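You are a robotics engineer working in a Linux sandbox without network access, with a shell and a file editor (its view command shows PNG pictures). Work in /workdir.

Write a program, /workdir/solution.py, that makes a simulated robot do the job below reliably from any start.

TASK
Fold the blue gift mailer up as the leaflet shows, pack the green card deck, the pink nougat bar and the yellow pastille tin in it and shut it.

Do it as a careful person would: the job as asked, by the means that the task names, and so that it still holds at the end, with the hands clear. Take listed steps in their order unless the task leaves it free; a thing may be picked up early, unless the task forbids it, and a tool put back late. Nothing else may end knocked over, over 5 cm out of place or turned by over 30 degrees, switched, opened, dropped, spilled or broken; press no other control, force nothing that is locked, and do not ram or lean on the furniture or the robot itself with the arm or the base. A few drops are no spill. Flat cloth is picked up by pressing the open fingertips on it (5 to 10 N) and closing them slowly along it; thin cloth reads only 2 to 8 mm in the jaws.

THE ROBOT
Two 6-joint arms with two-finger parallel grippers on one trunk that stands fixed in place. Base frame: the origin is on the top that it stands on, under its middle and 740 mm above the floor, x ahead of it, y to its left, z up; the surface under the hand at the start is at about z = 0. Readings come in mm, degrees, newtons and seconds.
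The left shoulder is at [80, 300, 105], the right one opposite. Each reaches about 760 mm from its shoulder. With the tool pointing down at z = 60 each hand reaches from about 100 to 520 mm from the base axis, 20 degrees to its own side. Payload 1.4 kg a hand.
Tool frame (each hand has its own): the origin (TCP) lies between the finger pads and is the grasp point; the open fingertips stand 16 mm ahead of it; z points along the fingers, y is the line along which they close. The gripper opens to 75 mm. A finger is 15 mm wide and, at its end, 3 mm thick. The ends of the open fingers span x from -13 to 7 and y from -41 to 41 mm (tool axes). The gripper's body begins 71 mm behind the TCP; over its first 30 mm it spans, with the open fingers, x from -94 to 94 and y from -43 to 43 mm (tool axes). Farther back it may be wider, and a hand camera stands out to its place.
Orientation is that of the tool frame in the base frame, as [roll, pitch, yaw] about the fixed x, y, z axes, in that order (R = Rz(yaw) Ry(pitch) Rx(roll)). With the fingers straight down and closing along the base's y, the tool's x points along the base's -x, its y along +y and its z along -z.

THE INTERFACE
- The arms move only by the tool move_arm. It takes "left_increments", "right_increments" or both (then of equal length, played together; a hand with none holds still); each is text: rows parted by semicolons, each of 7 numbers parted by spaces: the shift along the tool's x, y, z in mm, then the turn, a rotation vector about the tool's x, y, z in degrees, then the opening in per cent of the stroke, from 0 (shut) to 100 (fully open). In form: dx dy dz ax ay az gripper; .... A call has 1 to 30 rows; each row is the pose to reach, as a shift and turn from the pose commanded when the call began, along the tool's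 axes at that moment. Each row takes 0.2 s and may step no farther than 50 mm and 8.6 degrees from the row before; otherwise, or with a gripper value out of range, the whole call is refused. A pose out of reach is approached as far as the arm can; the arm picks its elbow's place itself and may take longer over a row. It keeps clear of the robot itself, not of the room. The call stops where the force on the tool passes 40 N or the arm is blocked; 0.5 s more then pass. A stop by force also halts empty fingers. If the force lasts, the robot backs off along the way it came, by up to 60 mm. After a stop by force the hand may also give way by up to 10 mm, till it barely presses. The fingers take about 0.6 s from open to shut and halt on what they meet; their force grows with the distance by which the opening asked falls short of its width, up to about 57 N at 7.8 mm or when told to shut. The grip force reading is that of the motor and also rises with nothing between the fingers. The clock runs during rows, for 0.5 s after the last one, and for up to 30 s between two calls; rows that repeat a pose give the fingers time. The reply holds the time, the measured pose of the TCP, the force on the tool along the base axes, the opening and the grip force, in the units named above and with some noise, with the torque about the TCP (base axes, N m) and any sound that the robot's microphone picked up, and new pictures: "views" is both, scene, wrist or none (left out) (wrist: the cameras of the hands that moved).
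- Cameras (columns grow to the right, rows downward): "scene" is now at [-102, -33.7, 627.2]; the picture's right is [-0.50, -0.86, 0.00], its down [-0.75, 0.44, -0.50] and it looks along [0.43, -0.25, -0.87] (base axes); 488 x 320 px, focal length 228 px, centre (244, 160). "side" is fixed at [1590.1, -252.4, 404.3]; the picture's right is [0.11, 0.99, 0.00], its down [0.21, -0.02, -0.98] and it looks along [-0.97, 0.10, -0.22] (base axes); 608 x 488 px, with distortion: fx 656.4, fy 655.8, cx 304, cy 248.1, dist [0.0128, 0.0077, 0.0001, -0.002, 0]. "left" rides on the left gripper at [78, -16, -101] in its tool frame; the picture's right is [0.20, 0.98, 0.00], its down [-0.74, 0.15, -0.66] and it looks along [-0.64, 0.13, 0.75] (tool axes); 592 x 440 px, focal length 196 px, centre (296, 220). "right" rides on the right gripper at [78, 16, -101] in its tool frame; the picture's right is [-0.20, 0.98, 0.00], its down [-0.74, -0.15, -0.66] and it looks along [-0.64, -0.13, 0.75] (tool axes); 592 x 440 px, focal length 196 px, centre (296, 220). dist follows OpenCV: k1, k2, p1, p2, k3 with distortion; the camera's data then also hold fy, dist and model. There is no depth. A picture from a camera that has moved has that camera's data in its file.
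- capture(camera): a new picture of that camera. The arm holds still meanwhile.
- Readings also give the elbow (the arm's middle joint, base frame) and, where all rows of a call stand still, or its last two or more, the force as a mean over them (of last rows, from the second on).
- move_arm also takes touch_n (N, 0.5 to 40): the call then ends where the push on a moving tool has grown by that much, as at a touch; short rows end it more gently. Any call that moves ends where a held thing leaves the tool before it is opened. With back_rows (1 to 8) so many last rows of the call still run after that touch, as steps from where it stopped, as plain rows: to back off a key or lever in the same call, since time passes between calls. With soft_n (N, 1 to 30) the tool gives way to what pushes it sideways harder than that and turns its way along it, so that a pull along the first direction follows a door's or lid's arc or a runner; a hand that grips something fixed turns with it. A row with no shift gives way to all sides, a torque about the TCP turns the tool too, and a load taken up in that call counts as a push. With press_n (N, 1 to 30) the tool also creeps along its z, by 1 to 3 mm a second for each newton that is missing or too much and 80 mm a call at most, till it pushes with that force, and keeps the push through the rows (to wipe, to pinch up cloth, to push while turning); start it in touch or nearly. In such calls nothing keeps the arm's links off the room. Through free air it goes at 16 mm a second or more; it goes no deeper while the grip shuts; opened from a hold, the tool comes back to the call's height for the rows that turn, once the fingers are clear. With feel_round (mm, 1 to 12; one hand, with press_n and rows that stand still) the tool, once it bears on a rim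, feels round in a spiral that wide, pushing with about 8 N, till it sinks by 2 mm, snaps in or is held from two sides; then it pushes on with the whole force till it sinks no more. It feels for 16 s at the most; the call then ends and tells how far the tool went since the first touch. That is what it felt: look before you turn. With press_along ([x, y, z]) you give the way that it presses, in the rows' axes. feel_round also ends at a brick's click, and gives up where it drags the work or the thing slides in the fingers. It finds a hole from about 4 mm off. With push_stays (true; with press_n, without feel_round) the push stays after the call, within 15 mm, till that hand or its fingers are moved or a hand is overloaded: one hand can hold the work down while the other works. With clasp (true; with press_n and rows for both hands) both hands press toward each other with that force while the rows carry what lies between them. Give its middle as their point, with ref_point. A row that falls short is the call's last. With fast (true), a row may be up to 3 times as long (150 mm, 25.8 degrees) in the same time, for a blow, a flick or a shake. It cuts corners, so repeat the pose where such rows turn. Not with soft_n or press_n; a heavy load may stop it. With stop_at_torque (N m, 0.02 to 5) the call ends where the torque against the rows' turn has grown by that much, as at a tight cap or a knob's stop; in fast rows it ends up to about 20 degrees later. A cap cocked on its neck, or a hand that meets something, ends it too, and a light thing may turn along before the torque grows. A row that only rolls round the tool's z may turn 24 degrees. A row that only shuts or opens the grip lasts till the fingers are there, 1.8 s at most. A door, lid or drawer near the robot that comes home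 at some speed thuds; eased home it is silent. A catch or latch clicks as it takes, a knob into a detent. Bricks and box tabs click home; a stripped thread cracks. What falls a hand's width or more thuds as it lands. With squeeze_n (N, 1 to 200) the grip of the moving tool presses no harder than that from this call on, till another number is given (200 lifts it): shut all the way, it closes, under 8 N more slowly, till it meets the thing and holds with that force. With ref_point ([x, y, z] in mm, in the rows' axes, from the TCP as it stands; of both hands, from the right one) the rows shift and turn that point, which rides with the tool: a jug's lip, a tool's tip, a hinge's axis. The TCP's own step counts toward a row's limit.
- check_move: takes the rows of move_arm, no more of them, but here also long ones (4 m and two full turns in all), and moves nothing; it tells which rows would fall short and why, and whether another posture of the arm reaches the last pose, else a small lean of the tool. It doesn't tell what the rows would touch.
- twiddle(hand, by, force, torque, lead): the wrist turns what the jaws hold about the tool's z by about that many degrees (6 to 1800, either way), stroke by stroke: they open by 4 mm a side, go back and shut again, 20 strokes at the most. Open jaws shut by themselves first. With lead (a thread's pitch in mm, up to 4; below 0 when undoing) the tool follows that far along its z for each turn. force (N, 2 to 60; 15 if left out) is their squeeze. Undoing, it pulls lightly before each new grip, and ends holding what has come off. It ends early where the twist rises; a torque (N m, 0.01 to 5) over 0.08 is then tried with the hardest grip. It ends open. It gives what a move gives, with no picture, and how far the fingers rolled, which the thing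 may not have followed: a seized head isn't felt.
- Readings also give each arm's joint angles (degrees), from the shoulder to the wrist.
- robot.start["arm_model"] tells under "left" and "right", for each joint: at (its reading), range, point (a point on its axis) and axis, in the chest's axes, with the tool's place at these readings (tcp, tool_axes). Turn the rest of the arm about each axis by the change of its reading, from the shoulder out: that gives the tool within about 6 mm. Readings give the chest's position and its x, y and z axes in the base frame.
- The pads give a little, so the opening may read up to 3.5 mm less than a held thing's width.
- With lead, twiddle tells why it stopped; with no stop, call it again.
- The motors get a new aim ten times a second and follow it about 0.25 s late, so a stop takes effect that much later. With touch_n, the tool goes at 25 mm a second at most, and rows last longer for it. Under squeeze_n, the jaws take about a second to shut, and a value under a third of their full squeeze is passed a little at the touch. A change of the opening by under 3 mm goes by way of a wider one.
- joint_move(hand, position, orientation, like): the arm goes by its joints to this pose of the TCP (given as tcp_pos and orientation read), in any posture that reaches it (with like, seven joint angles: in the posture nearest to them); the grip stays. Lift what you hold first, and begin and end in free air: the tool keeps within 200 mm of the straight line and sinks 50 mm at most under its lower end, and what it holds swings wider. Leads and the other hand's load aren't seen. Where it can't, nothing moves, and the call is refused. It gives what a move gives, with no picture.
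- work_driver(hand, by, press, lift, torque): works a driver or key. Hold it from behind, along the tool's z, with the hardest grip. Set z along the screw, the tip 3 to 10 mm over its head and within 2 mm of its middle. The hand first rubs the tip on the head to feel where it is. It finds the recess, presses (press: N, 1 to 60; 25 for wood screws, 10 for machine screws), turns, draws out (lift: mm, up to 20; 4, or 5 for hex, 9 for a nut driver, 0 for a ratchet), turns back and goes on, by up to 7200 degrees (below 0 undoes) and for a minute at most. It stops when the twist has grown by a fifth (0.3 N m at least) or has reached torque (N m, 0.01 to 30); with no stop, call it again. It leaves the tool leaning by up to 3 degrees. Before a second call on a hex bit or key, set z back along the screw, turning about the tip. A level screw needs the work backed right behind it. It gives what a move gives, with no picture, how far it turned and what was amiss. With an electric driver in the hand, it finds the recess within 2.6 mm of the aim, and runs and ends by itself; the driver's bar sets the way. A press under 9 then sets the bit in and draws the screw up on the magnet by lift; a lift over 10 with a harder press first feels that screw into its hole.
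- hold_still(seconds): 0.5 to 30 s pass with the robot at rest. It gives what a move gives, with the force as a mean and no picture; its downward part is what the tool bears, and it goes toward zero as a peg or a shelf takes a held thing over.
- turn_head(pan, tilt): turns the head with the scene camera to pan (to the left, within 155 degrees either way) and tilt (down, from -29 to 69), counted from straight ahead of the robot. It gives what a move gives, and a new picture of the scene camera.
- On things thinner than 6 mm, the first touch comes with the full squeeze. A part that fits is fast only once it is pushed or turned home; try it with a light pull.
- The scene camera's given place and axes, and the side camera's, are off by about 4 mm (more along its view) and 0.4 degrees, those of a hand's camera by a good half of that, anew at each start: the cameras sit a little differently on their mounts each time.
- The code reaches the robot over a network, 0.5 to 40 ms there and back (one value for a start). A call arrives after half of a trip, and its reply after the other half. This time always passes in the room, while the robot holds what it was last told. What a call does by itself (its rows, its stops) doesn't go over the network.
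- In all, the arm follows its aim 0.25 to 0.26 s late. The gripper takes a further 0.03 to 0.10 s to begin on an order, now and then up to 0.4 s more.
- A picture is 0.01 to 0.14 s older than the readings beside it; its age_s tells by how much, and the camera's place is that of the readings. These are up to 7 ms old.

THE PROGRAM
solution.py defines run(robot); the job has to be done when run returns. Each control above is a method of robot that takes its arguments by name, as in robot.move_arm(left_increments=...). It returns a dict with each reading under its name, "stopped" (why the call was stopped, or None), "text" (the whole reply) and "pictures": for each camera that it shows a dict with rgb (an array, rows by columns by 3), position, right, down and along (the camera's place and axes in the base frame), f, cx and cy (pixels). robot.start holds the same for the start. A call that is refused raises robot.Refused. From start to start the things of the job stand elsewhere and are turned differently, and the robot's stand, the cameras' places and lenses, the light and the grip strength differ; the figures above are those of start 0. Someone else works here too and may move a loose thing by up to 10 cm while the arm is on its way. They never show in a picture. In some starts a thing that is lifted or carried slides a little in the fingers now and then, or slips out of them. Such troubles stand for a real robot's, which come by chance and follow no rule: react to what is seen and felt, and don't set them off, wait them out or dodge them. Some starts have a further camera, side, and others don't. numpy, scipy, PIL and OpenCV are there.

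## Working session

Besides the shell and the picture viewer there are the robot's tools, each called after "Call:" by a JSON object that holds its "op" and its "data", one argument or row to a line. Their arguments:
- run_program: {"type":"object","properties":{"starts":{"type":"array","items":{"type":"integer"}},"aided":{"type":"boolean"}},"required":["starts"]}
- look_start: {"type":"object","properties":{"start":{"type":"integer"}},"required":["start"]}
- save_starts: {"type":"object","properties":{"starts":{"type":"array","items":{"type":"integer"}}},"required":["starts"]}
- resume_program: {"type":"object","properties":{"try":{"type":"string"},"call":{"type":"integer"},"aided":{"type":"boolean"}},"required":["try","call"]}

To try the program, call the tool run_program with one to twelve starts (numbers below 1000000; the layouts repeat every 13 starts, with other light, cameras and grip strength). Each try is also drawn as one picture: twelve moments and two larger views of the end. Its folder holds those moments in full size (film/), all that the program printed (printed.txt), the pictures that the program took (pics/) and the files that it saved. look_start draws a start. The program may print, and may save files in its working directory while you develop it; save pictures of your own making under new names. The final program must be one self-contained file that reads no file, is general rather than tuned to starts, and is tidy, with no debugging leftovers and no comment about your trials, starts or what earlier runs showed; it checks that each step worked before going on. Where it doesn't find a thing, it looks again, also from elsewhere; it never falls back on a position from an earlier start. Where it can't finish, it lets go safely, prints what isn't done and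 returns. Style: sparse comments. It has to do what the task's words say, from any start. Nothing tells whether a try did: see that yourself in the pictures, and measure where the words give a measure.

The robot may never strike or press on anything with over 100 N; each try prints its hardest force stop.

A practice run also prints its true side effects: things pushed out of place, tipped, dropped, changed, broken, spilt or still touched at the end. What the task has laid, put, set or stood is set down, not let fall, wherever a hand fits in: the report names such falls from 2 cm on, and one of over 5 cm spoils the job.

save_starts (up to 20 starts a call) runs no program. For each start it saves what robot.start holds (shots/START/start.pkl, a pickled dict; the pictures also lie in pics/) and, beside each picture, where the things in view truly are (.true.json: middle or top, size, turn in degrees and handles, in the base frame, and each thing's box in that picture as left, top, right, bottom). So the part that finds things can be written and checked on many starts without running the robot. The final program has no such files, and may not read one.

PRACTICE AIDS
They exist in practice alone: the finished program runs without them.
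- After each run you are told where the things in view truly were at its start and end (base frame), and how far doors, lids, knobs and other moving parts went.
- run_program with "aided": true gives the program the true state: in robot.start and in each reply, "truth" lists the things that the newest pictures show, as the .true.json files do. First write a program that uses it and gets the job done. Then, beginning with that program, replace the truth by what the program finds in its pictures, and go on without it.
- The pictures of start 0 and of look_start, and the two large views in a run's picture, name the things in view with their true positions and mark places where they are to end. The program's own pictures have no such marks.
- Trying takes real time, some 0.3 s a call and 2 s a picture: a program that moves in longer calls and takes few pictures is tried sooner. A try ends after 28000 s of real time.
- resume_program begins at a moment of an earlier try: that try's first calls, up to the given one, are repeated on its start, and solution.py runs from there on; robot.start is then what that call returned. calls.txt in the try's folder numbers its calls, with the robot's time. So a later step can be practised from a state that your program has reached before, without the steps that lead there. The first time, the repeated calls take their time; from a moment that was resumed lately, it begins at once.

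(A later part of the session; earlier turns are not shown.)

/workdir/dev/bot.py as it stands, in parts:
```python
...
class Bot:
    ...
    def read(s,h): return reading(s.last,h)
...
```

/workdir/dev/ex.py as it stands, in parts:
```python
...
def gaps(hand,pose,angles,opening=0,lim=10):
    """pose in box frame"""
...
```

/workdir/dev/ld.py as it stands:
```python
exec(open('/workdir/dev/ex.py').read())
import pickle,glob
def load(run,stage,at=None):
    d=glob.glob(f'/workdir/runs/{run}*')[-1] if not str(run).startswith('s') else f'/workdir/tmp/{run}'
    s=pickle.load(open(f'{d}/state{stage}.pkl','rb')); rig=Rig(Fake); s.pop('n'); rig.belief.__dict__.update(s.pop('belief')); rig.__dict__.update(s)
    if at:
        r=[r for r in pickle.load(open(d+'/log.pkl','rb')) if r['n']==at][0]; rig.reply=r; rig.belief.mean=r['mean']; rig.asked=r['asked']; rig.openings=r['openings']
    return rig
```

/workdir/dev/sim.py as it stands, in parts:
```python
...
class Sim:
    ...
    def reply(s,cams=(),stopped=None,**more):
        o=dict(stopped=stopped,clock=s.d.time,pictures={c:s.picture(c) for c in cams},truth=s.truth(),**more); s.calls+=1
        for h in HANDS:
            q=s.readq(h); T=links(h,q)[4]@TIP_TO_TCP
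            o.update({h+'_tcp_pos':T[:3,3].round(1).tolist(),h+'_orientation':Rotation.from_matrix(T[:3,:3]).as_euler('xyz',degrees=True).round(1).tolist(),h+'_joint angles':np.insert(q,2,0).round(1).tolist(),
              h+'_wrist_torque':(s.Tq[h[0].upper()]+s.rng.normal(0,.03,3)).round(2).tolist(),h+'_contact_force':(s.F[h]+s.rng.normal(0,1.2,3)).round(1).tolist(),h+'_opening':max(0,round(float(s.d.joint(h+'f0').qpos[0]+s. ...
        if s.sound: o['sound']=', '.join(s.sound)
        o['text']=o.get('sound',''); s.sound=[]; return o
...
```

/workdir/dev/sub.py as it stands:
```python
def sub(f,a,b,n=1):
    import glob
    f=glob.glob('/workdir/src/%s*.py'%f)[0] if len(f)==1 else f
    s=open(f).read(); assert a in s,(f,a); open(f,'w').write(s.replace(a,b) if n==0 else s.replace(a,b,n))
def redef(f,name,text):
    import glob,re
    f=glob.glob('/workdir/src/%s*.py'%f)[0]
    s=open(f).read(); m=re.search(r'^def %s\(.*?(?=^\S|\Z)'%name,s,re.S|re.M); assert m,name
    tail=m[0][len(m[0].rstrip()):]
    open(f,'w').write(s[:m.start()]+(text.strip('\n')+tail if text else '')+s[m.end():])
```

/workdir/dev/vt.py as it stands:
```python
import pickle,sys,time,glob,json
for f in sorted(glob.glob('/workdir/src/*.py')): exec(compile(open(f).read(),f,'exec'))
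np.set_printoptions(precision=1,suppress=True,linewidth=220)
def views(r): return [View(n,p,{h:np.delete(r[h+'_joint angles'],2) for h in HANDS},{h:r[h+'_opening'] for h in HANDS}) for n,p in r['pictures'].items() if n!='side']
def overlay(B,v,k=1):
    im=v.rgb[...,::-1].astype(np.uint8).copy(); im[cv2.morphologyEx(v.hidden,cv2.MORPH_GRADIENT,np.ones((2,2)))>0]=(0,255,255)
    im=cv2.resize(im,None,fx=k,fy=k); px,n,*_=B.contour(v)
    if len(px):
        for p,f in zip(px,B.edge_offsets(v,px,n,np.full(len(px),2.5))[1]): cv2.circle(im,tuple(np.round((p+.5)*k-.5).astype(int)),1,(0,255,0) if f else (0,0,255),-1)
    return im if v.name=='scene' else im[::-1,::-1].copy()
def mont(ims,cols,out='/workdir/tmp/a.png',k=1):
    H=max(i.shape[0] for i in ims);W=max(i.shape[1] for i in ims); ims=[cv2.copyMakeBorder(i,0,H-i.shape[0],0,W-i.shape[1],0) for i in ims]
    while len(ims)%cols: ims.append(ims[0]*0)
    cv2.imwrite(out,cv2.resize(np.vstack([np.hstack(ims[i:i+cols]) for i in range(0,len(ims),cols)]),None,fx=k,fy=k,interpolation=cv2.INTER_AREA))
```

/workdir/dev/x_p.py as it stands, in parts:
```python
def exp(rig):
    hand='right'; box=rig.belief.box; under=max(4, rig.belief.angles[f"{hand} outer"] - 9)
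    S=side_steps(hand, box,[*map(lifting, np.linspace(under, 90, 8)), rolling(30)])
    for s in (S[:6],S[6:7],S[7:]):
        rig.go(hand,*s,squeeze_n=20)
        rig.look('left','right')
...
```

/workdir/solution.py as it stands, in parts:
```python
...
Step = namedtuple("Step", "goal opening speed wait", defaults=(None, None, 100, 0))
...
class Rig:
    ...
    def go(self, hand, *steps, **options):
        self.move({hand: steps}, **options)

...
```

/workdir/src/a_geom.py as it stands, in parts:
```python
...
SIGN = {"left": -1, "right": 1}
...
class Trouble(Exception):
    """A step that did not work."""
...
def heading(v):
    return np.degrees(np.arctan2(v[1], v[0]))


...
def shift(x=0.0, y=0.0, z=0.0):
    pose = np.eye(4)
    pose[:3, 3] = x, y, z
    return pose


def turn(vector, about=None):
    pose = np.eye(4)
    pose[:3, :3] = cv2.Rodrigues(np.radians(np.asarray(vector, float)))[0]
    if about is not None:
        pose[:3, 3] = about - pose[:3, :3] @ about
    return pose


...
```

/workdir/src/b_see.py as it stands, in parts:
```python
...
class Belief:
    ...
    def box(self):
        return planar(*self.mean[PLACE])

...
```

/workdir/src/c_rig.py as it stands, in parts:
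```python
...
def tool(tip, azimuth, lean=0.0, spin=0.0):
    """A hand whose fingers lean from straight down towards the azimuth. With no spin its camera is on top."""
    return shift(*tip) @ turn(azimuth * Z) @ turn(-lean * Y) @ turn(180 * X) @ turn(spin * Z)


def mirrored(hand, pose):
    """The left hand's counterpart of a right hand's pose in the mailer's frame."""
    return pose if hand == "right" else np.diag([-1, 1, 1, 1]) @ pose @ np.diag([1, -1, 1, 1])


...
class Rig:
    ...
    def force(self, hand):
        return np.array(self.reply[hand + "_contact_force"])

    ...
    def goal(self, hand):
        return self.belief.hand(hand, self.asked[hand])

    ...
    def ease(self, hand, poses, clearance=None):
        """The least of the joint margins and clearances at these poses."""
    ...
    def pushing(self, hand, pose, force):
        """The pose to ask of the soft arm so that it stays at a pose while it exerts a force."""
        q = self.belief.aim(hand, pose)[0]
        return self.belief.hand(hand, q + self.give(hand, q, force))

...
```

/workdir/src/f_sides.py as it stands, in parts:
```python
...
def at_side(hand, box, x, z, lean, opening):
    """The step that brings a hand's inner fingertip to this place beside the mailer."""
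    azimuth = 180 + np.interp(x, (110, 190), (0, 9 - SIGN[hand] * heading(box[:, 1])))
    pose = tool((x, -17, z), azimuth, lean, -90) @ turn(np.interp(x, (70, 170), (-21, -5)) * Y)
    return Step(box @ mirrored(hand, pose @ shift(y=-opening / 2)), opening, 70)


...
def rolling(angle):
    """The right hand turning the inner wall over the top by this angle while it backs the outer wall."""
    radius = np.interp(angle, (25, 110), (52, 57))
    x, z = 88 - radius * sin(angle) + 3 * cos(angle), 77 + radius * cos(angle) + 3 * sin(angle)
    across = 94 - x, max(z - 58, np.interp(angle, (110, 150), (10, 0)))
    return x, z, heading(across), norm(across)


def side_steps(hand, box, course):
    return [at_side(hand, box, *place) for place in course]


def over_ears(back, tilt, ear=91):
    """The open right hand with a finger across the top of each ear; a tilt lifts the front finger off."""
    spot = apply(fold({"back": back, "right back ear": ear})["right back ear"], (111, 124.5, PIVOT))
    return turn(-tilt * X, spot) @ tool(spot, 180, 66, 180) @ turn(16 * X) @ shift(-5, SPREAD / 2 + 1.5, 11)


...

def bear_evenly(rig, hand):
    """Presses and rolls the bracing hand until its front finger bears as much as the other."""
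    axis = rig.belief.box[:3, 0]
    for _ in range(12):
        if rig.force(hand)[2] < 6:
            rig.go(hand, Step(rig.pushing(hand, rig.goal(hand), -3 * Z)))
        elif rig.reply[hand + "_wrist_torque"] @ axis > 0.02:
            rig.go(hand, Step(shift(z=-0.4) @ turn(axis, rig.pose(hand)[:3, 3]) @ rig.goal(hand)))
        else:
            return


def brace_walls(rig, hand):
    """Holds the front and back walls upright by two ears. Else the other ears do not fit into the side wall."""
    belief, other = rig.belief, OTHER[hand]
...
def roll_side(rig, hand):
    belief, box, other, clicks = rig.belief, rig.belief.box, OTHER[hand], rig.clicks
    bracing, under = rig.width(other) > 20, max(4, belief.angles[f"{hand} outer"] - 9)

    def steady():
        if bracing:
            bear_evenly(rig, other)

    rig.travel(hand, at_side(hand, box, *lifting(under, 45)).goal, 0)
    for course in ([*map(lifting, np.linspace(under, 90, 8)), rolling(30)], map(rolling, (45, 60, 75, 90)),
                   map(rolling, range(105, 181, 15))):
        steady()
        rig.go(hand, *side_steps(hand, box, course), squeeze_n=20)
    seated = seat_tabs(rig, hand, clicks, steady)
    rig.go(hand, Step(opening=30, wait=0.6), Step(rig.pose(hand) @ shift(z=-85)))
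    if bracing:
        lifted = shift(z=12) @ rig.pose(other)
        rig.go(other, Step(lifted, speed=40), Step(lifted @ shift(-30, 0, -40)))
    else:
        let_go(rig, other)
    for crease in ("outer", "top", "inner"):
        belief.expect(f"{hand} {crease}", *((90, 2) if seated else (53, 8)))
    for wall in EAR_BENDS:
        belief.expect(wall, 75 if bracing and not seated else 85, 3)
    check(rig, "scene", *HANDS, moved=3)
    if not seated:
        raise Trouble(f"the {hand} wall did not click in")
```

```bash
cd /workdir && sed -n '/^CARD/,$p' src/a_geom.py; tail -30 runs/060_start3/out.txt | cut -c1-200
```

```text
CARD = 3.0
PIVOT = CARD / 2


def make_panels():
    """name: parent, point on the crease, axis of the crease, outline in the flat blank."""
    def whole(half):
        return half + [(-x, y) for x, y in half[::-1]]

    ear = [(90, 57), (135, 56.5), (140, 61), (140, 108), (117, 124), (90, 124.5)]
    wing = [(82, 129), (95, 131), (108, 136), (120, 144.5), (133, 156), (146.5, 172), (146.5, 202.5), (82, 225)]
    tuck = [(79.5, 231.6), (79.5, 273), (77.5, 283), (72.5, 290.5), (65, 295.7), (56, 297.5)]
    panels = {"base": (None, (0, 0), X, whole([(93, -54), (93, 54)])),
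              "front": ("base", (0, -54), -X, whole([(90, -127), (90, -54)])),
              "back": ("base", (0, 54), X, whole([(90, 54), (90, 127)])),
              "lid": ("back", (0, 127), X, whole([(83, 127), (83, 231.6)])),
              "tuck": ("lid", (0, 231.6), X, whole(tuck))}
    for side, s in SIGN.items():
        for name, parent, outline in (
                ("front ear", "front", [(x, -y) for x, y in ear[::-1]]),
                ("back ear", "back", ear),
                ("wing", "lid", wing),
                ("outer", "base", [(93, -54), (166.4, -54), (166.4, 54), (93, 54)]),
                ("top", f"{side} outer", [(166.4, -51), (173, -51), (173, 51), (166.4, 51)]),
                ("inner", f"{side} top", [(173, -51), (243.5, -48), (243.5, 48), (173, 51)])):
            panels[f"{side} {name}"] = (parent, (s * outline[0][0], 0), -s * Y, [(s * x, y) for x, y in outline[::s]])
    return {name: (parent, np.array([*point, PIVOT]), axis, np.array([(x, y, PIVOT) for x, y in outline]))
            for name, (parent, point, axis, outline) in panels.items()}


PANELS = make_panels()
CREASES = list(PANELS)[1:]
ITEMS = {"green card deck": (88, 57, 16), "pink nougat bar": (115, 36, 16), "yellow pastille tin": (75, 50, 16)}


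def fold(angles, base=np.eye(4)):
    """For each panel, the pose that takes it from the flat blank to where these angles put it."""
    poses = {"base": base}
    for name in CREASES:
        parent, point, axis, _ = PANELS[name]
        poses[name] = poses[parent] @ turn(angles.get(name, 0) * axis, point)
    return poses
== 7 exp
m 220 t427 l d[ 15 -10  19] F[ 2  0 13] o57.4 r d[-1  0 -2] F[ 2 -3  1] o45.5 | 262 83 5 -94 2 B92 lfe99 lbe89 lo2 rfe92 rbe90 ro63 rt4 ri3
m 223 t428 l d[ 14 -11  19] F[ 2  0 11] o57.4 r d[0 0 0] F[ 3  0 -1] o70.6 | 262 83 8 -94 4 B88 lfe104 lo4 ro73
m 226 t429 l d[ 14 -11  19] F[ 3 -1 12] o57.2 r d[-1 -1 -2] F[-1 -4  0] o70.6 | 262 83 9 -94 5 ro90 rt23 ri12
== done 7 call 228 t429 cpu0
ALL DONE
end t429.2 {} box [261.3  87.3 -93.1] err [-0.7  4.3  0.9] z9 t5 F 85/nan B 91/87 lfe 97/105 lbe 90/88 lo 0/5 rfe 95/92 rbe 92/91 rw 8/1 ro 25/90 rt 0/23 ri 0/12
items ([424.0, 365.0, 8.0], 120.0, 0) ([229.0, -412.0, 8.0], 85.0, 0) ([73.0, -467.0, 8.0], 0.0, 0)
```

```bash
cd /workdir && cat dev/ex.py dev/sub.py; cat src/e_fold.py
```

```text
exec(open('/workdir/dev/vt.py').read())
class Fake: start={**{h+'_joint angles':np.insert(REST,2,0) for h in HANDS},**{h+'_opening':0 for h in HANDS}}
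def mkrig(leaf=None):
    r=Rig(Fake)
    r.belief.hand=lambda h,q,e=None: links(h,q)[4]; r.belief.aim=solve
    if leaf:
        import pickle; P,h=pickle.load(open('/workdir/dev/leaf4.pkl','rb')); r.fixtures.append((shift(leaf[0]-290,leaf[1]-4)@P,h))
    return r
def chart(title,f,xs=range(180,301,40),ys=range(-140,201,20)):
    print(title); print('   ',*['%3d'%(y/10) for y in ys])
    for x in xs: print(x,*['%3s'%(lambda e:'.' if e<3 else int(min(e,99)))(f(x,y)) for y in ys])
from scipy.spatial import ConvexHull
np.set_printoptions(precision=1,suppress=True,linewidth=200)
DENSE={n:(lambda e:np.vstack([e.mean(0)+(e-e.mean(0))*f for f in (1,.85,.7,.55,.4,.25,.1)]))(SAMPLES[OWNERS==k]) for k,n in enumerate(PANELS)}
_H={}
def hands_gap(a,b): return (norm(apply(a,BULK[:,:3])[:,None]-apply(b,BULK[:,:3]),axis=2)-BULK[:,3]-BULK[:,3:]).min()
def gaps(hand,pose,angles,opening=0,lim=10):
    """pose in box frame"""
    if (hand,opening) not in _H: _H[hand,opening]=[ConvexHull(s).equations for s in hand_shapes(hand,opening)]
    P=fold(angles,inv(pose)); o={}
    for n,e in DENSE.items():
        p=apply(P[n],e)
        for part,E in zip(('fin','heel','fin','heel','palm','wrist','cam','brk'),_H[hand,opening]):
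            g=(p@E[:,:3].T+E[:,3]).max(1).min()-1.5; k=part+'-'+''.join(w[0] for w in n.split()) if ' ' in n else part+'-'+n
            if g<min(lim,o.get(k,99)): o[k]=int(round(g))
    return o
def sub(f,a,b,n=1):
    import glob
    f=glob.glob('/workdir/src/%s*.py'%f)[0] if len(f)==1 else f
    s=open(f).read(); assert a in s,(f,a); open(f,'w').write(s.replace(a,b) if n==0 else s.replace(a,b,n))
def redef(f,name,text):
    import glob,re
    f=glob.glob('/workdir/src/%s*.py'%f)[0]
    s=open(f).read(); m=re.search(r'^def %s\(.*?(?=^\S|\Z)'%name,s,re.S|re.M); assert m,name
    tail=m[0][len(m[0].rstrip()):]
    open(f,'w').write(s[:m.start()]+(text.strip('\n')+tail if text else '')+s[m.end():])


# ---------------------------------------------------------------- the front wall

PINS = [tool((x, 38, CARD + 3), azimuth, lean, spin) for x, lean in ((-15, 30), (-35, 20), (-35, 40))
        for spin in (90, 135, 45) for azimuth in (0, -25)]
WALKS = list(itertools.product(HANDS, (42, 62, -42)))
WALK_OPENING = 44
WORK_AREA = [(120, -150), (170, -255), (290, -255), (310, 0), (280, 305), (150, 305), (120, 200)]


def on_front(finger, angle, under, yaw, roll, lean):
    """A right hand with one finger against the front wall, its tip reaching that far under the wall's edge."""
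    pose = turn(yaw * Z) @ turn(roll * Y) @ tool((0, 0, 0), 90, lean)
    radius, under = (73, under) if angle + lean < 90 else (73 - under, 0)
    point = apply(fold({"front": angle})["front"], (23 * finger, -54 - radius, 0))
    return shift(*point) @ pose @ shift(-5, -finger * (WALK_OPENING / 2 + 1), under)


# Poses and pushes by which the fingertips lift the wall's edge by friction, in turns, and then fold the wall.
LANDING = shift(y=-4, z=0.5) @ on_front(-1, 0, 0, -4, -2, 0)
WALK = [(on_front(*pace), 7) for pace in (
    (-1, 0, 0.5, -4, -2, 0), (-1, 1.2, 0, -4, -2, 0), (-1, 3, 0, -4, 3.5, 0), (1, 3, 2.8, 4, 3.5, 0),
    (1, 6, 2.8, 4, -4.5, 3), (-1, 6, 6.3, -4, -4.5, 5), (-1, 13, 6.3, -4, 9, 8), (1, 13, 13, 6, 9, 10),
    (1, 26, 12, 10, 4, 10))]
ARC = [(on_front(1, angle, 12, np.interp(angle, (26, 90), (10, 0)), 0, np.interp(angle, (80, 120), (10, 3))),
        np.interp(angle, (26, 70), (5.5, 1.5))) for angle in np.linspace(36, 139, 11)]


def walk_ease(rig, box, hand, offset):
    """The best way for the other hand to pin the base while this one folds the front wall, with its ease."""
    poses = [box @ mirrored(hand, shift(offset) @ pose) for pose, _ in ARC[::-2] + [(shift(z=25) @ LANDING, 0)] + WALK]
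    ease = rig.ease(hand, poses, rig.room(hand, WALK_OPENING, rig.fixtures, REST, floor=-20))
    if ease < 0:
        return ease - 20, None
    wall = [slab(fold({"front": 137}, box)["front"], PANELS["front"][3])] + rig.fixtures
    rooms = [rig.room(OTHER[hand], 0, wall, rig.belief.aim(hand, pose)[0], floor=-20) for pose in poses[:7:3]]
    room, pin = rig.best([mirrored(hand, pin) for pin in PINS], lambda pin: rig.ease(
        OTHER[hand], [shift(z=z) @ box @ pin for z in (0, 30)], lambda q: min(room(q) for room in rooms)), 20)
    return min(ease, room), pin


def free_places(rig, angles, borne, count, low=(190, -200, -120), high=(340, 280, -50)):
    """Poses at which the mailer, folded to these angles, stands clear with the borne points on the table."""
    def free(box):
        there = apply(box, shape)
        return fixture_gap(rig, there) > 10 and feet_gap(there) > 55 and inside_table(rig, apply(box, borne)).min() > 15

    shape, boxes = rim_points(angles), itertools.starmap(planar, rig.random.uniform(low, high, (30000, 3)))
    return list(itertools.islice(filter(free, boxes), count))


def way_length(a, b):
    return norm([*(a - b)[:2, 3], 2 * turn_of(inv(a) @ b)[2]])


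def front_place(rig, near):
    """A pose of the blank at which the hands have room to fold its front wall."""
    def appeal(box):
        arms = [(hand, *solve(hand, box @ mirrored(hand, shift(offset) @ LANDING))) for hand, offset in WALKS]
        room = max(min(body_gap(hand, q), 8 * margin, 55) for hand, q, margin in arms)
        return room - way_length(box, near) / 10 - way_length(box, rig.belief.box) / 20

    def ease(box):
        walk = rig.best(WALKS, lambda walk: walk_ease(rig, box, *walk)[0], 15)[0]
        return min(walk, grip_ease(rig, "right", [box, near, near @ TILT], 76)[0])

    places = free_places(rig, {}, PANELS["back"][3], 600)
    return rig.best(sorted(places, key=appeal, reverse=True)[:200], ease, 15)[1]


def fold_front(rig):
    belief = rig.belief
    rig.rest()
    walks = sorted(WALKS, key=lambda walk: -body_gap(
        walk[0], belief.aim(walk[0], belief.box @ mirrored(walk[0], shift(walk[1]) @ LANDING))[0]))
    _, (hand, offset) = rig.best(walks, lambda walk: walk_ease(rig, belief.box, *walk)[0], 12)
    other, pin = OTHER[hand], walk_ease(rig, belief.box, hand, offset)[1]
    if pin is None:
        raise Trouble("the front wall is out of reach")

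    def place(pose):
        return belief.box @ mirrored(hand, shift(offset) @ pose)

    def steps(course, speed, down=0, wait=0):
        return [Step(rig.pushing(hand, place(pose), push * belief.box[:3, 1] - down * Z), None, speed, wait)
                for pose, push in course]

    rig.travel(other, shift(z=30) @ belief.box @ pin, 0)
    check(rig, other, "scene", moved=1)
    rig.go(other, Step(shift(z=6) @ belief.box @ pin))
    rig.press(other, belief.box @ pin, CARD, 24)
    for _ in range(3):
        rig.travel(hand, place(shift(0, -5, 25) @ LANDING), WALK_OPENING)
        check(rig, hand, moved=1)
        rig.go(hand, Step(shift(z=5) @ place(LANDING), speed=60))
        rig.touch(hand, place(LANDING), 0)
        rig.go(hand, *steps(WALK[:1], 60, 9), *steps(WALK[:2], 10), *steps(WALK[2:], 60, wait=0.2))
        if gauge(rig, "front", (0, 40), hand) > 16:
            break
        rig.go(hand, Step(place(shift(0, -10, 25) @ LANDING)))
    else:
        raise Trouble("no finger got under the front wall")
    rig.go(hand, *steps(ARC, 60), Step(wait=4), *steps(ARC[:2:-1], 100), Step(place(shift(0, -12, 18) @ ARC[3][0])))
    rig.go(other, Step(shift(z=30) @ belief.box @ pin))
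    gauge(rig, "front", (0, 100), hand, other)
    rig.rest()


def raise_front(rig):
    later = lid_place(rig)
    place = front_place(rig, later)
    lifter = np.vstack(hand_shapes("left", 0)[:5])
    rig.work_areas = [WORK_AREA, np.vstack([apply(later @ shift(x) @ LID_ENTRY, lifter) for x in (0, -40)])]
    clear_area(rig, slide_way(rig, place) + [blend(place, later, 0.5), later])
    slide(rig, place)
    fold_front(rig)


# ---------------------------------------------------------------- the back wall

WING_TIP = np.array([146, 202, 0])
TILT = turn(-9 * X, WING_TIP) @ turn(10 * Y, WING_TIP)
LID_ENTRY = mirrored("left", tool((54, 268, 5), 160, 57, -90))
FRONT_GRIPS = [tool((x, -54, 50), 180, lean, spin) for x, lean in ((55, 30), (55, 10), (45, -15), (-30, -10))
               for spin in (180, 0)]
SIDE_GRIPS = [tool((52, -54, 51), 180, 38, 180)]
BASE_PINS = [tool((55, y, CARD), *attitude) for y, *attitude in (
    (0, 135, 20, 120), (-12, 150, 20, 135), (-12, 165, 30, 150), (0, 165, 40, 150))]
SIDE_PIN = tool((208, 25, CARD), 90, 0, 180)
BEND_PLACE = planar(218, 10, -88)
FINGER_EDGES = np.array([(x, side * thick, z) for a, b in zip(FINGER, FINGER[1:4])
                         for z, low, thick in np.linspace(a, b, 12) for x in (low, 5) for side in (1, -1)])


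def on_wall(hand, box, front, grip):
    return box @ turn((90 - front) * X, PANELS["front"][1]) @ mirrored(hand, grip)


def grip_ease(rig, hand, boxes, front, grips=FRONT_GRIPS):
    """A hand's best grip on the front wall for taking the mailer through these poses, with its ease."""
    clearance = rig.room(hand, 30, rig.fixtures, REST, floor=-15)
    boxes = [*boxes, shift(z=40) @ boxes[0]]
    return rig.best(grips, lambda grip: rig.ease(hand, [on_wall(hand, box, front, grip) for box in boxes], clearance), 20)


def take_front(rig, hand, boxes, grips):
    """Grips the front wall so that the hand can take the mailer through these poses."""
    belief = rig.belief
    _, grip = grip_ease(rig, hand, [belief.box, *boxes], belief.angles["front"], grips)

    def over(height):
        return shift(z=height) @ on_wall(hand, belief.box, belief.angles["front"], grip)

    for _ in range(4):
        box = belief.box
        rig.travel(hand, over(40), 34)
        check(rig, hand, moved=2)
        if norm((belief.box - box)[:3, 3]) < 12:
            break
    rig.go(hand, Step(over(38)), Step(over(0), speed=80), Step(opening=0, wait=0.6), squeeze_n=40)
    return holding(rig, hand)


def holding(rig, hand):
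    """For a hand that grips the front wall, a function that gives its step to a pose of the mailer and a wall angle."""
    grip = inv(rig.belief.panels()["front"]) @ rig.goal(hand)
    return lambda box, front=rig.belief.angles["front"]: Step(fold({"front": front}, box)["front"] @ grip, speed=80)


def let_go(rig, hand):
    rig.go(hand, Step(opening=34, wait=0.4), Step(shift(z=45) @ rig.goal(hand)))


def against(flaps, angles, spot, attitude):
    """The shut right hand against the outer face of flaps that lie in one plane, its tip at a spot of the blank."""
    panel = fold(angles)[flaps[0]]
    pose = shift(*apply(panel, (*spot, 0))) @ attitude
    points = apply(inv(panel) @ pose, FINGER_EDGES)
    over = np.any([(abs(points - middle[:3, 3]) < half + 2)[:, :2].all(1)
                   for name, middle, half in STRIPS if name in flaps], 0)
    return shift(*-points[over, 2].max() * panel[:3, 2]) @ pose


def flattest(rig, poses):
    """The first of these poses that the left hand takes with ease."""
    room = rig.room("left", 0, rig.fixtures, REST, floor=-16)
    return rig.best(poses, lambda pose: rig.ease("left", [pose], room), 16)[1]


def behind_corner(rig, box, back):
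    """The left hand bearing the lid's corner with the back wall at this angle. It slips outwards as it lifts."""
    slant, skew, lid, x = (np.interp(back, (0, 25, 90), values) for values in (
        (-20, 8, 22), (33, 14, 8), (0, 11, 12), (52, 53, 61)))
    return flattest(rig, (box @ mirrored("left", against(
        ("lid", "tuck"), {"back": back, "lid": lid}, (x, 264 + back / 6),
        turn((back + lid) * X) @ tool((0, 0, 0), 180 + slant + more / 3, 90 - skew - more, -90)))
                          for more in range(0, 36 - int(skew), 2)))


def behind_wing(rig, box, back):
    """The left hand bearing the lid close to the back wall, turned as far behind the wing as the arm allows."""
    skew = np.interp(back, (10, 20, 35, 60, 85, 110, 140), (42, 33, 15, 0, -8, -18, -28))
    lid = fold({"back": back, "lid": rig.belief.angles["lid"]})["lid"]
    return flattest(rig, (box @ mirrored("left", lid @ tool((72, 146 + back / 10, -1), 218 + more / 2, 90 - skew - more, -15)
                                         @ shift(-5)) for more in range(0, 30, 3)))


def pin_ease(rig, box):
    """The best way for the right hand to pin the base while the left one raises the lid, with its ease."""
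    room = rig.room("right", 0, rig.fixtures, rig.belief.aim("left", behind_corner(rig, box, 90))[0], floor=-30)
    return rig.best(BASE_PINS, lambda pin: rig.ease("right", [box @ pin, shift(z=30) @ box @ pin], room), 20)


def lid_place(rig):
    """A pose of the blank at which the left hand can get under the lid and raise it."""
    course = [shift(-40, 0, 20) @ LID_ENTRY, LID_ENTRY]
    sweep = np.vstack([apply(fold({"back": back})["lid"], PANELS["right wing"][3]) for back in range(0, 61, 10)])
    room = rig.room("left", 0, rig.fixtures, REST, floor=-30)

    def ease(box):
        least = min(norm(apply(box, [-115, -62, 0]) - FEET[1]) - 70, fixture_gap(rig, apply(box, sweep)) - 12,
                    rig.ease("left", [box @ pose for pose in course], room))
        if least < 0:
            return least
        return min(least, grip_ease(rig, "right", [box, box @ TILT], 76)[0], pin_ease(rig, box)[0],
                   rig.ease("left", [behind_corner(rig, box, back) for back in (25, 88)], room) + 4)

    places = free_places(rig, {"front": 76}, np.vstack([PANELS["base"][3], WING_TIP]), 1000, (190, 0, -105),
                         (270, 260, -70))
    return rig.best(sorted(places, key=lambda box: way_length(box, BEND_PLACE))[:250], ease, 18)[1]


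def bring(rig, hand, place, later=(), grips=FRONT_GRIPS):
    """Takes the mailer by its front wall to a place and keeps hold of it."""
    way = slide_way(rig, place)[4::4]
    hold = holding(rig, hand) if 1.5 < rig.width(hand) < 5 else take_front(rig, hand, [*way, *later], grips)
    rig.go(hand, *map(hold, way))
    rig.belief.expect_box(place, 5)
    check(rig, "scene", hand)
    return holding(rig, hand)


def get_under_lid(rig):
    """Tilts the blank by its front wall so that the left fingertips fit under the lid."""
    place = lid_place(rig)
    hold = bring(rig, "right", place, [place @ TILT])
    box = rig.belief.box
    rig.travel("left", box @ shift(-38, 0, 20) @ LID_ENTRY, 0)
    rig.go("right", hold(box @ TILT))
    rig.go("left", Step(box @ shift(-33) @ LID_ENTRY), Step(box @ LID_ENTRY, speed=60))
    rig.go("right", hold(box @ shift(-5)))
    let_go(rig, "right")


def pin_down(rig, pin, opening=0):
    rig.travel("right", shift(z=25) @ rig.belief.box @ pin, opening)
    rig.go("right", Step(shift(z=6) @ rig.belief.box @ pin))
    rig.press("right", rig.belief.box @ pin, CARD, 18)


def swing_back(rig, behind, most, least):
    """Bends the back wall to the most angle with the left hand and lets it spring back, to the least or more."""
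    belief = rig.belief
    _, most = rig.best(range(most, most - 16, -3), lambda back: rig.ease("left", [behind(rig, belief.box, back)]), 6)
    there, home = ([Step(behind(rig, belief.box, back)) for back in np.linspace(*ends, 8)]
                   for ends in ((belief.angles["back"] + 5, most), (most, least - 7)))
    rig.go("left", *there, Step(wait=4), *home)
    rig.go("right", Step(rig.pose("right")), Step(shift(z=30) @ rig.pose("right")))
    for crease in ("lid", "left wing", "right wing"):
        belief.expect(crease, belief.angles[crease], 8)
    if gauge(rig, "back", (0, 100), "scene", *HANDS) < least:
        raise Trouble("the back wall does not stay up")


def lift_lid(rig):
    """Bends the back wall far enough for the lid to stand by itself."""
    belief = rig.belief
    get_under_lid(rig)
    pin_down(rig, pin_ease(rig, belief.box)[1])
    belief.expect("back", 4, 2)
    belief.expect("lid", 2, 2)
    check(rig, "scene", *HANDS, moved=6)
    swing_back(rig, behind_corner, 94, 35)


def bend_place(rig):
    """The nearest pose of the mailer at which the left hand can fold the lid right over it."""
    belief = rig.belief
    rooms = {hand: rig.room(hand, 0, rig.fixtures, REST, floor=-30) for hand in HANDS}
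    course = [inv(BEND_PLACE) @ behind_wing(rig, BEND_PLACE, back) for back in (30, 60, 110, 140)]

    def ease(box):
        return min(rig.ease("left", [box @ pose for pose in course], rooms["left"]),
                   rig.ease("right", [box @ SIDE_PIN], rooms["right"]),
                   grip_ease(rig, "right", [belief.box, box], belief.angles["front"])[0])

    places = free_places(rig, belief.angles, PANELS["right inner"][3], 300, (140, -30, -100), (250, 130, -65))
    return rig.best(sorted([belief.box] + places, key=lambda box: way_length(box, belief.box)), ease, 12)[1]


def bend_back(rig):
    belief, place = rig.belief, bend_place(rig)
    if way_length(belief.box, place) > 1:
        rig.travel("left", REST)
        bring(rig, "right", place)
        let_go(rig, "right")
    pin_down(rig, SIDE_PIN, 52)
    start = inv(belief.box) @ behind_wing(rig, belief.box, belief.angles["back"] - 12)
    rig.travel("left", flattest(rig, [belief.box @ shift(-85, -y) @ start for y in (0, 8, 16)]), 0)
    check(rig, "scene", *HANDS, moved=3)
    rig.go("left", Step(belief.box @ start))
    swing_back(rig, behind_wing, 137, 62)
```

```bash
cd /workdir && cat > tmp/e.py <<'E'
exec(open('/workdir/dev/ld.py').read())
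rig=load('058',7); box=rig.belief.box
def at2(hand, box, x, z, lean, opening, t0=-21,y1=-17,xr=(70,170)):
    azimuth = 180 + np.interp(x, (110, 190), (0, 9 - SIGN[hand] * heading(box[:, 1])))
    pose = tool((x, np.interp(z+max(0,x-90)*9,(40,110),(y1,-17)), z), azimuth, lean, -90) @ turn(np.interp(x, xr, (t0, -5)) * Y)
    return mirrored(hand, pose @ shift(y=-opening / 2))
for kw in ({},dict(t0=-28,y1=-10,xr=(100,190))):
  print(kw)
  for c in [*map(lifting,(50,70,80,90)),*map(rolling,(30,60,90,120,150,180))]:
    P=at2('right',box,*c,**kw)
    g=gaps('right',P,{'front':88,'back':88,'right wing':3,'right outer':0,'right front ear':90,'right back ear':90},int(c[3]),16)
    print(np.round(c),'%.0f'%rig.ease('right',[box@P]),{k:v for k,v in g.items() if k[-2:] not in('ro','ri','rt')})
E
python tmp/e.py
```

```text
{}
[174.  93.  60.   0.] 60 {}
[137. 115.  64.  48.] 48 {}
[116. 121.  65.  72.] 34 {}
[ 95. 123.  65.  72.] 31 {}
[ 64. 124.  66.  72.] 32 {'fin-rfe': 1}
[ 43. 107.  43.  71.] 74 {'fin-rfe': 0, 'heel-rw': 12, 'palm-rw': 10}
[32. 80. 20. 66.] 96 {'heel-lid': 11, 'palm-lid': 12, 'heel-tuck': 12, 'palm-tuck': 12, 'fin-rfe': 1, 'heel-rw': 8, 'palm-rw': 9}
[37. 51.  8. 57.] 75 {'heel-lid': 11, 'palm-lid': 11, 'fin-rfe': 2, 'fin-rbe': 12, 'heel-rw': 8, 'palm-rw': 10}
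[57. 29.  0. 37.] 65 {'fin-front': 13, 'heel-front': 13, 'heel-lid': 10, 'palm-lid': 11, 'fin-rfe': 2, 'heel-rfe': 5, 'fin-rbe': 6, 'heel-rw': 8, 'palm-rw': 9}
[85. 20.  0.  9.] 69 {'fin-base': 13, 'fin-front': 12, 'heel-front': 12, 'palm-front': 14, 'heel-lid': 6, 'palm-lid': 7, 'fin-rfe': 2, 'heel-rfe': 2, 'fin-rbe': 2, 'heel-rw': 5, 'palm-rw': 5}
{'t0': -28, 'y1': -10, 'xr': (100, 190)}
[174.  93.  60.   0.] 64 {}
[137. 115.  64.  48.] 34 {}
[116. 121.  65.  72.] 20 {}
[ 95. 123.  65.  72.] 19 {}
[ 64. 124.  66.  72.] 25 {'fin-rfe': 0}
[ 43. 107.  43.  71.] 67 {'fin-rfe': 0}
[32. 80. 20. 66.] 104 {'fin-rfe': 1, 'fin-rbe': 15}
[37. 51.  8. 57.] 83 {'fin-rfe': 2, 'heel-rfe': 12, 'fin-rbe': 9, 'heel-rw': 14, 'palm-rw': 15}
[57. 29.  0. 37.] 74 {'fin-front': 12, 'heel-front': 12, 'heel-lid': 15, 'palm-lid': 15, 'fin-rfe': 2, 'heel-rfe': 2, 'fin-rbe': 4, 'heel-rw': 13, 'palm-rw': 13}
[85. 20.  0.  9.] 80 {'fin-base': 11, 'fin-front': 10, 'heel-front': 7, 'palm-front': 9, 'heel-lid': 15, 'palm-lid': 15, 'fin-rfe': 2, 'heel-rfe': 2, 'palm-rfe': 12, 'fin-rbe': 2, 'heel-rw': 13, 'palm-rw': 13}
```

```bash
cd /workdir && cat > tmp/e.py <<'E'
exec(open('/workdir/dev/sub.py').read())
sub('f','''    pose = tool((x, -17, z), azimuth, lean, -90) @ turn(np.interp(x, (70, 170), (-21, -5)) * Y)''',
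'''    y, tilt = np.interp(lean, (0, 50), (-10, -17)), np.interp(x + lean, (90, 230), (-28, -5))
    pose = tool((x, y, z), azimuth, lean, -90) @ turn(tilt * Y)''')
redef('f','bear_evenly','''
def bear_evenly(rig, hand):
    """Presses and rolls the bracing hand until its front finger bears as much as the other."""
    axis = rig.belief.box[:3, 0]
    for _ in range(12):
        if rig.pose(hand)[2, 3] < over_ears(90, 0)[2, 3] - 14:
            raise Trouble(f"the {hand} hand slipped off the ears")
        if rig.force(hand)[2] < 6:
            rig.go(hand, Step(rig.pushing(hand, rig.goal(hand), -3 * Z)))
        elif rig.reply[hand + "_wrist_torque"] @ axis > 0.02:
            rig.go(hand, Step(shift(z=-0.4) @ turn(axis, rig.pose(hand)[:3, 3]) @ rig.goal(hand)))
        else:
            return
''')
sub('f','''    for course in ([*map(lifting, np.linspace(under, 90, 8)), rolling(30)], map(rolling, (45, 60, 75, 90)),
                   map(rolling, range(105, 181, 15))):
        steady()
        rig.go(hand, *side_steps(hand, box, course), squeeze_n=20)
''','''    for place in [*map(lifting, np.linspace(under, 90, 8)), *map(rolling, range(30, 181, 15))]:
        steady()
        rig.go(hand, at_side(hand, box, *place), squeeze_n=20)
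''')
redef('f','side_steps','')
E
python tmp/e.py && ./rs 3 7 7 && ./so 3 7 8 200; cat > tmp/e.py <<'E'
exec(open('/workdir/dev/ld.py').read())
for at in (218,219):
  rig=load('058',7,at); print(rig.pose('left')[2,3],over_ears(90,0)[2,3])
E
python tmp/e.py; ./mk 7 9 058_start3 moves=1
```

```text
 < seat_tabs True
 hits {'Lfin-left back ear': 9, 'Lfin-left front ear': 16, 'Rfin-right inner': 17, 'Rfin-right outer': 9, 'Rheel-right outer': 22}
 fit 232 slr 0.99 box [245.8 48.4 -92.3] t0 l[0.6 0.1 1.1] r[0. 2.8 0.4] F 85/85 B 85/85 lfe 98/92 lbe 85/82 rfe 91/90 rbe 85/90 ro 90/90 rt 90/90 ri 90/90
 hits {'Lfin-left front ear': 16}
== done 7 call 232 t376 cpu5
ALL DONE
end t375.6 {} box [245.8 48.4 -92.3] t0 l[0.6 0.1 1.1] r[0. 2.8 0.4] F 85/85 B 85/85 lfe 98/92 lbe 85/82 rfe 91/90 rbe 85/90 ro 90/90 rt 90/90 ri 90/90
items ([423.4, 389.7, 8.1], -0.3, 0) ([229.0, -412.0, 8.0], 85.0, 0) ([36.9, -469.6, 8.1], 0.0, 0)
65.58852644882005 68.84753308891212
65.7153783252479 68.84753308891212
resume at call 218
```

Call:
{"op": "resume_program", "data": {
  "try": "058_start3",
  "call": 218,
  "aided": true
}}

```text
start 3: the program ran to its end; ended at 441 s after 17 calls; force stops 1, the hardest at 44 N; side effects: gift box right side is still touched; gift box right inner is still touched; picture: runs/061_start3/film.png
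truly, at the start (base frame, mm): blue gift mailer middle [184.0, 52.0, 2.0], turned -112.0 degrees; green card deck middle [422.0, 190.0, 8.0], turned 55.0 degrees; blue gift mailer inside top [188.0, 50.0, 3.0], turned -112.0 degrees; pink nougat bar middle [229.0, -412.0, 8.0], turned 85.0 degrees; yellow pastille tin middle [254.0, -214.0, 8.0], turned 125.0 degrees; mailer leaflet middle [428.0, -342.0, 133.0], turned -94.0 degrees; blue gift mailer left inner wall middle [262.0, 246.0, 2.0], turned to 0.0 degrees (shut 90.0, open 0.0); blue gift mailer left wall top middle [248.0, 209.0, 2.0], turned to 0.0 degrees (shut 90.0, open 0.0); blue gift mailer right lid wing middle [309.0, -116.0, 2.0], turned to 0.0 degrees (shut 90.0, open 0.0); blue gift mailer left back ear middle [309.0, 124.0, 2.0], turned to 0.0 degrees (shut 90.0, open 0.0); blue gift mailer left outer wall middle [233.0, 172.0, 2.0], turned to -0.0 degrees (shut 90.0, open 0.0); blue gift mailer left lid wing middle [391.0, 86.0, 2.0], turned to 0.0 degrees (shut 90.0, open 0.0); blue gift mailer right back ear middle [224.0, -87.0, 2.0], turned to 0.0 degrees (shut 90.0, open 0.0); blue gift mailer right inner wall middle [106.0, -142.0, 2.0], turned to 0.0 degrees (shut 90.0, open 0.0); blue gift mailer right wall top middle [121.0, -106.0, 2.0], turned to 0.0 degrees (shut 90.0, open 0.0); blue gift mailer left front ear middle [144.0, 191.0, 2.0], turned to -0.0 degrees (shut 90.0, open 0.0)
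truly, at the end (base frame, mm): blue gift mailer middle [263.0, 86.0, 2.0], turned -94.0 degrees; green card deck middle [424.0, 365.0, 8.0], turned 120.0 degrees; blue gift mailer inside top [267.0, 85.0, 3.0], turned -94.0 degrees; pink nougat bar middle [229.0, -412.0, 8.0], turned 85.0 degrees; yellow pastille tin middle [73.0, -467.0, 8.0], turned 0.0 degrees; blue gift mailer right inner wall middle [259.0, 35.0, 76.0], turned to 26.5 degrees (shut 90.0, open 0.0); blue gift mailer right wall top middle [256.0, -4.0, 76.0], turned to 65.3 degrees (shut 90.0, open 0.0); blue gift mailer left back ear middle [307.0, 175.0, 40.0], turned to 84.8 degrees (shut 90.0, open 0.0); blue gift mailer left front ear middle [242.0, 176.0, 36.0], turned to 94.1 degrees (shut 90.0, open 0.0); blue gift mailer right front ear middle [228.0, -1.0, 35.0], turned to 92.1 degrees (shut 90.0, open 0.0); blue gift mailer right outer wall middle [256.0, -7.0, 38.0], turned to 90.4 degrees (shut 90.0, open 0.0); blue gift mailer right back ear middle [293.0, -6.0, 40.0], turned to 92.1 degrees (shut 90.0, open 0.0); blue gift mailer left lid wing middle [348.0, 188.0, 124.0], turned to -1.4 degrees (shut 90.0, open 0.0); blue gift mailer front wall middle [211.0, 90.0, 38.0], turned to 92.5 degrees (shut 90.0, open 0.0); blue gift mailer left outer wall middle [274.0, 215.0, 2.0], turned to 0.2 degrees (shut 90.0, open 0.0); blue gift mailer back wall middle [323.0, 81.0, 38.0], turned to 80.3 degrees (shut 90.0, open 0.0)
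truly, parts that move: blue gift mailer left inner wall turns from 90 (shut) to 0 (open) degrees: 0 at the start, 0 to 0.1 on the way, 0 at the end; blue gift mailer left wall top turns from 90 (shut) to 0 (open) degrees: 0 at the start, -0.1 to 0 on the way, -0.1 at the end; blue gift mailer right lid wing turns from 90 (shut) to 0 (open) degrees: 0 at the start, 0 to 0.8 on the way, 0.7 at the end; blue gift mailer left back ear turns from 90 (shut) to 0 (open) degrees: 0 at the start, 0 to 88.4 on the way, 84.8 at the end; blue gift mailer left outer wall turns from 90 (shut) to 0 (open) degrees: -0 at the start, -0 to 0.3 on the way, 0.2 at the end; blue gift mailer left lid wing turns from 90 (shut) to 0 (open) degrees: 0 at the start, -1.9 to 1.3 on the way, -1.4 at the end; blue gift mailer right back ear turns from 90 (shut) to 0 (open) degrees: 0 at the start, 0 to 92.1 on the way, 92.1 at the end; blue gift mailer right inner wall turns from 90 (shut) to 0 (open) degrees: 0 at the start, 0 to 26.5 on the way, 26.5 at the end
failed
```

```bash
cd /workdir && cut -c1-170 runs/061*/out.txt | awk 'NR<=75'
```

```text
== 7 roll the right wall
> roll_side right call 218 t418
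 m 219 t423 r d[ 0  0 -1] F[-1  1  1] o0.0 | 262 82 2 -94 0 F92 B92 lfe94 lbe85
 m 220 t424 l d[ 15 -11  21] F[ 4  0 13] o57.2 | 262 82 2 -94 0 B89
 m 221 t425 r d[ 1 -1  0] F[ 2 -1  0] o0.0 | 262 82 2 -94 0 ro26
 m 222 t426 r d[ 0 -2 -1] F[ 1 -1 -1] o0.0 | 262 82 2 -94 0 ro32
 m 223 t427 r d[-1 -2 -1] F[-1  0 -1] o0.0 | 262 82 2 -94 0 ro37 rt2 ri2
 m 224 t428 r d[-1 -2 -1] F[ 2 -1  0] o0.0 | 262 82 2 -94 0 ro45
 m 225 t429 r d[-1 -1 -1] F[ 3 -2  1] o20.7 | 262 82 2 -94 0 ro56 rt4
 m 226 t430 r d[ 0 -1  0] F[ 1 -1  1] o45.1 | 262 82 2 -94 0 rfe92 rbe90 ro66 ri4
 m 227 t431 r d[ 0 -1  1] F[ 1 -1  1] o70.4 | 262 82 2 -94 0 ro76
 m 228 t432 r d[-1 -1  0] F[2 0 0] o70.4 | 262 82 2 -94 0 ro87
 m 229 t433 r d[-1 -2 -2] F[-1 -2  2] o70.4 | 262 82 2 -94 0 ro90 rt20 ri13
 m 230 t434 r d[ 0 -2 -2] F[-2 -5  0] o70.4 | 262 83 2 -94 0 rt36
 m 231 t436 r d[ 0 -2 -1] F[ 0 -3 -1] o70.4 | 262 83 2 -94 0 rt51
 m 232 t437 r d[ 0 -1  1] F[ 0 -2  2] o70.0 | 262 83 2 -94 0 rt64 ri11
 m 233 t439 r d[ 1 -1  0] F[-1 -5  3] o66.7 | 262 83 1 -94 0 rt70 ri22
 m 234 t440 r d[ 0 -3  8] F[-5 -9 20] o61.6 | 262 83 2 -94 0
 !! 235 stopp stopped in row 1 (right hand): the force on the tool passed its limit at 44 N (the readings are from after the stop); the commanded pose is now the measured
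 m 235 t441 r d[ 4  2 25] F[-1 -3 11] o71.3 | 263 86 2 -94 0 B80 rbe92 rt65 ri26
FAILED ['run:1928', '<lambda>:1850', 'roll_side:1824', 'go:817', 'move:810'] Trouble('a move ended early: stopped in row 1 (right hand): the force on the tool passed its 
end t441.1 {} box [261.3  87.3 -93.1] err [-1.7  1.3  0.9] z2 t0 F 85/92 B 91/80 lfe 97/94 lbe 90/85 rfe 95/92 rbe 92/92 rw 8/1 ro 25/90 rt 0/65 ri 0/26
items ([424.0, 365.0, 8.0], 120.0, 0) ([229.0, -412.0, 8.0], 85.0, 0) ([73.0, -467.0, 8.0], 0.0, 0)
```

```bash
cd /workdir && python dev/rel.py 061 232 234 right "right inner"; ls runs/061*/film runs/061*/pics | head -30
```

```text
232 11 tip [196.5 -14.3   8.6] goal [197.5 -14.4   9.4] dq [ 0.1 -0.2 -0.   0.3  0.4 -0.2] F [-1.  -0.3 -2.6]
      l0-lbe -2 [-109.  124.] l2-lfe -4 [-115. -124.] r0-ri 0 [229. -18.] r2-rfe 0 [ 125. -110.] r2-ro -1 [152.  -9.]
233 22 tip [200.2 -12.1   9.1] goal [201.  -12.8   9. ] dq [-0.  -0.   0.   0.1  0.3  0.1] F [-5.2 -0.6 -2.6]
      l0-lbe -3 [-109.  124.] l2-lfe -4 [-115. -124.] r0-ri 2 [236. -16.] r2-rfe 1 [ 125. -110.] r2-ro -2 [152.  -9.] r2-rt 2 [166.  -3.]
234 23 tip [197.6 -10.9   9.6] goal [200.9 -11.3  17.7] dq [-0.  -1.1 -0.5  1.4  0.5 -0.3] F [-10.2  -4.2 -19.8]
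      l0-lbe -3 [-109.  124.] l2-lfe -4 [-115. -124.] r0-ri -2 [229. -15.] r2-rfe 2 [ 128. -116.] r2-ro -1 [159.  -8.] r2-rt 0 [166.  -3.]
runs/061_start3/film:
00_343s.png
01_364s.png
02_364s.png
03_392s.png
04_392s.png
05_412s.png
06_412s.png
07_418s.png
08_418s.png
09_440s.png
10_440s.png
11_441s.png

runs/061_start3/pics:
262_scene.json
262_scene.png
```

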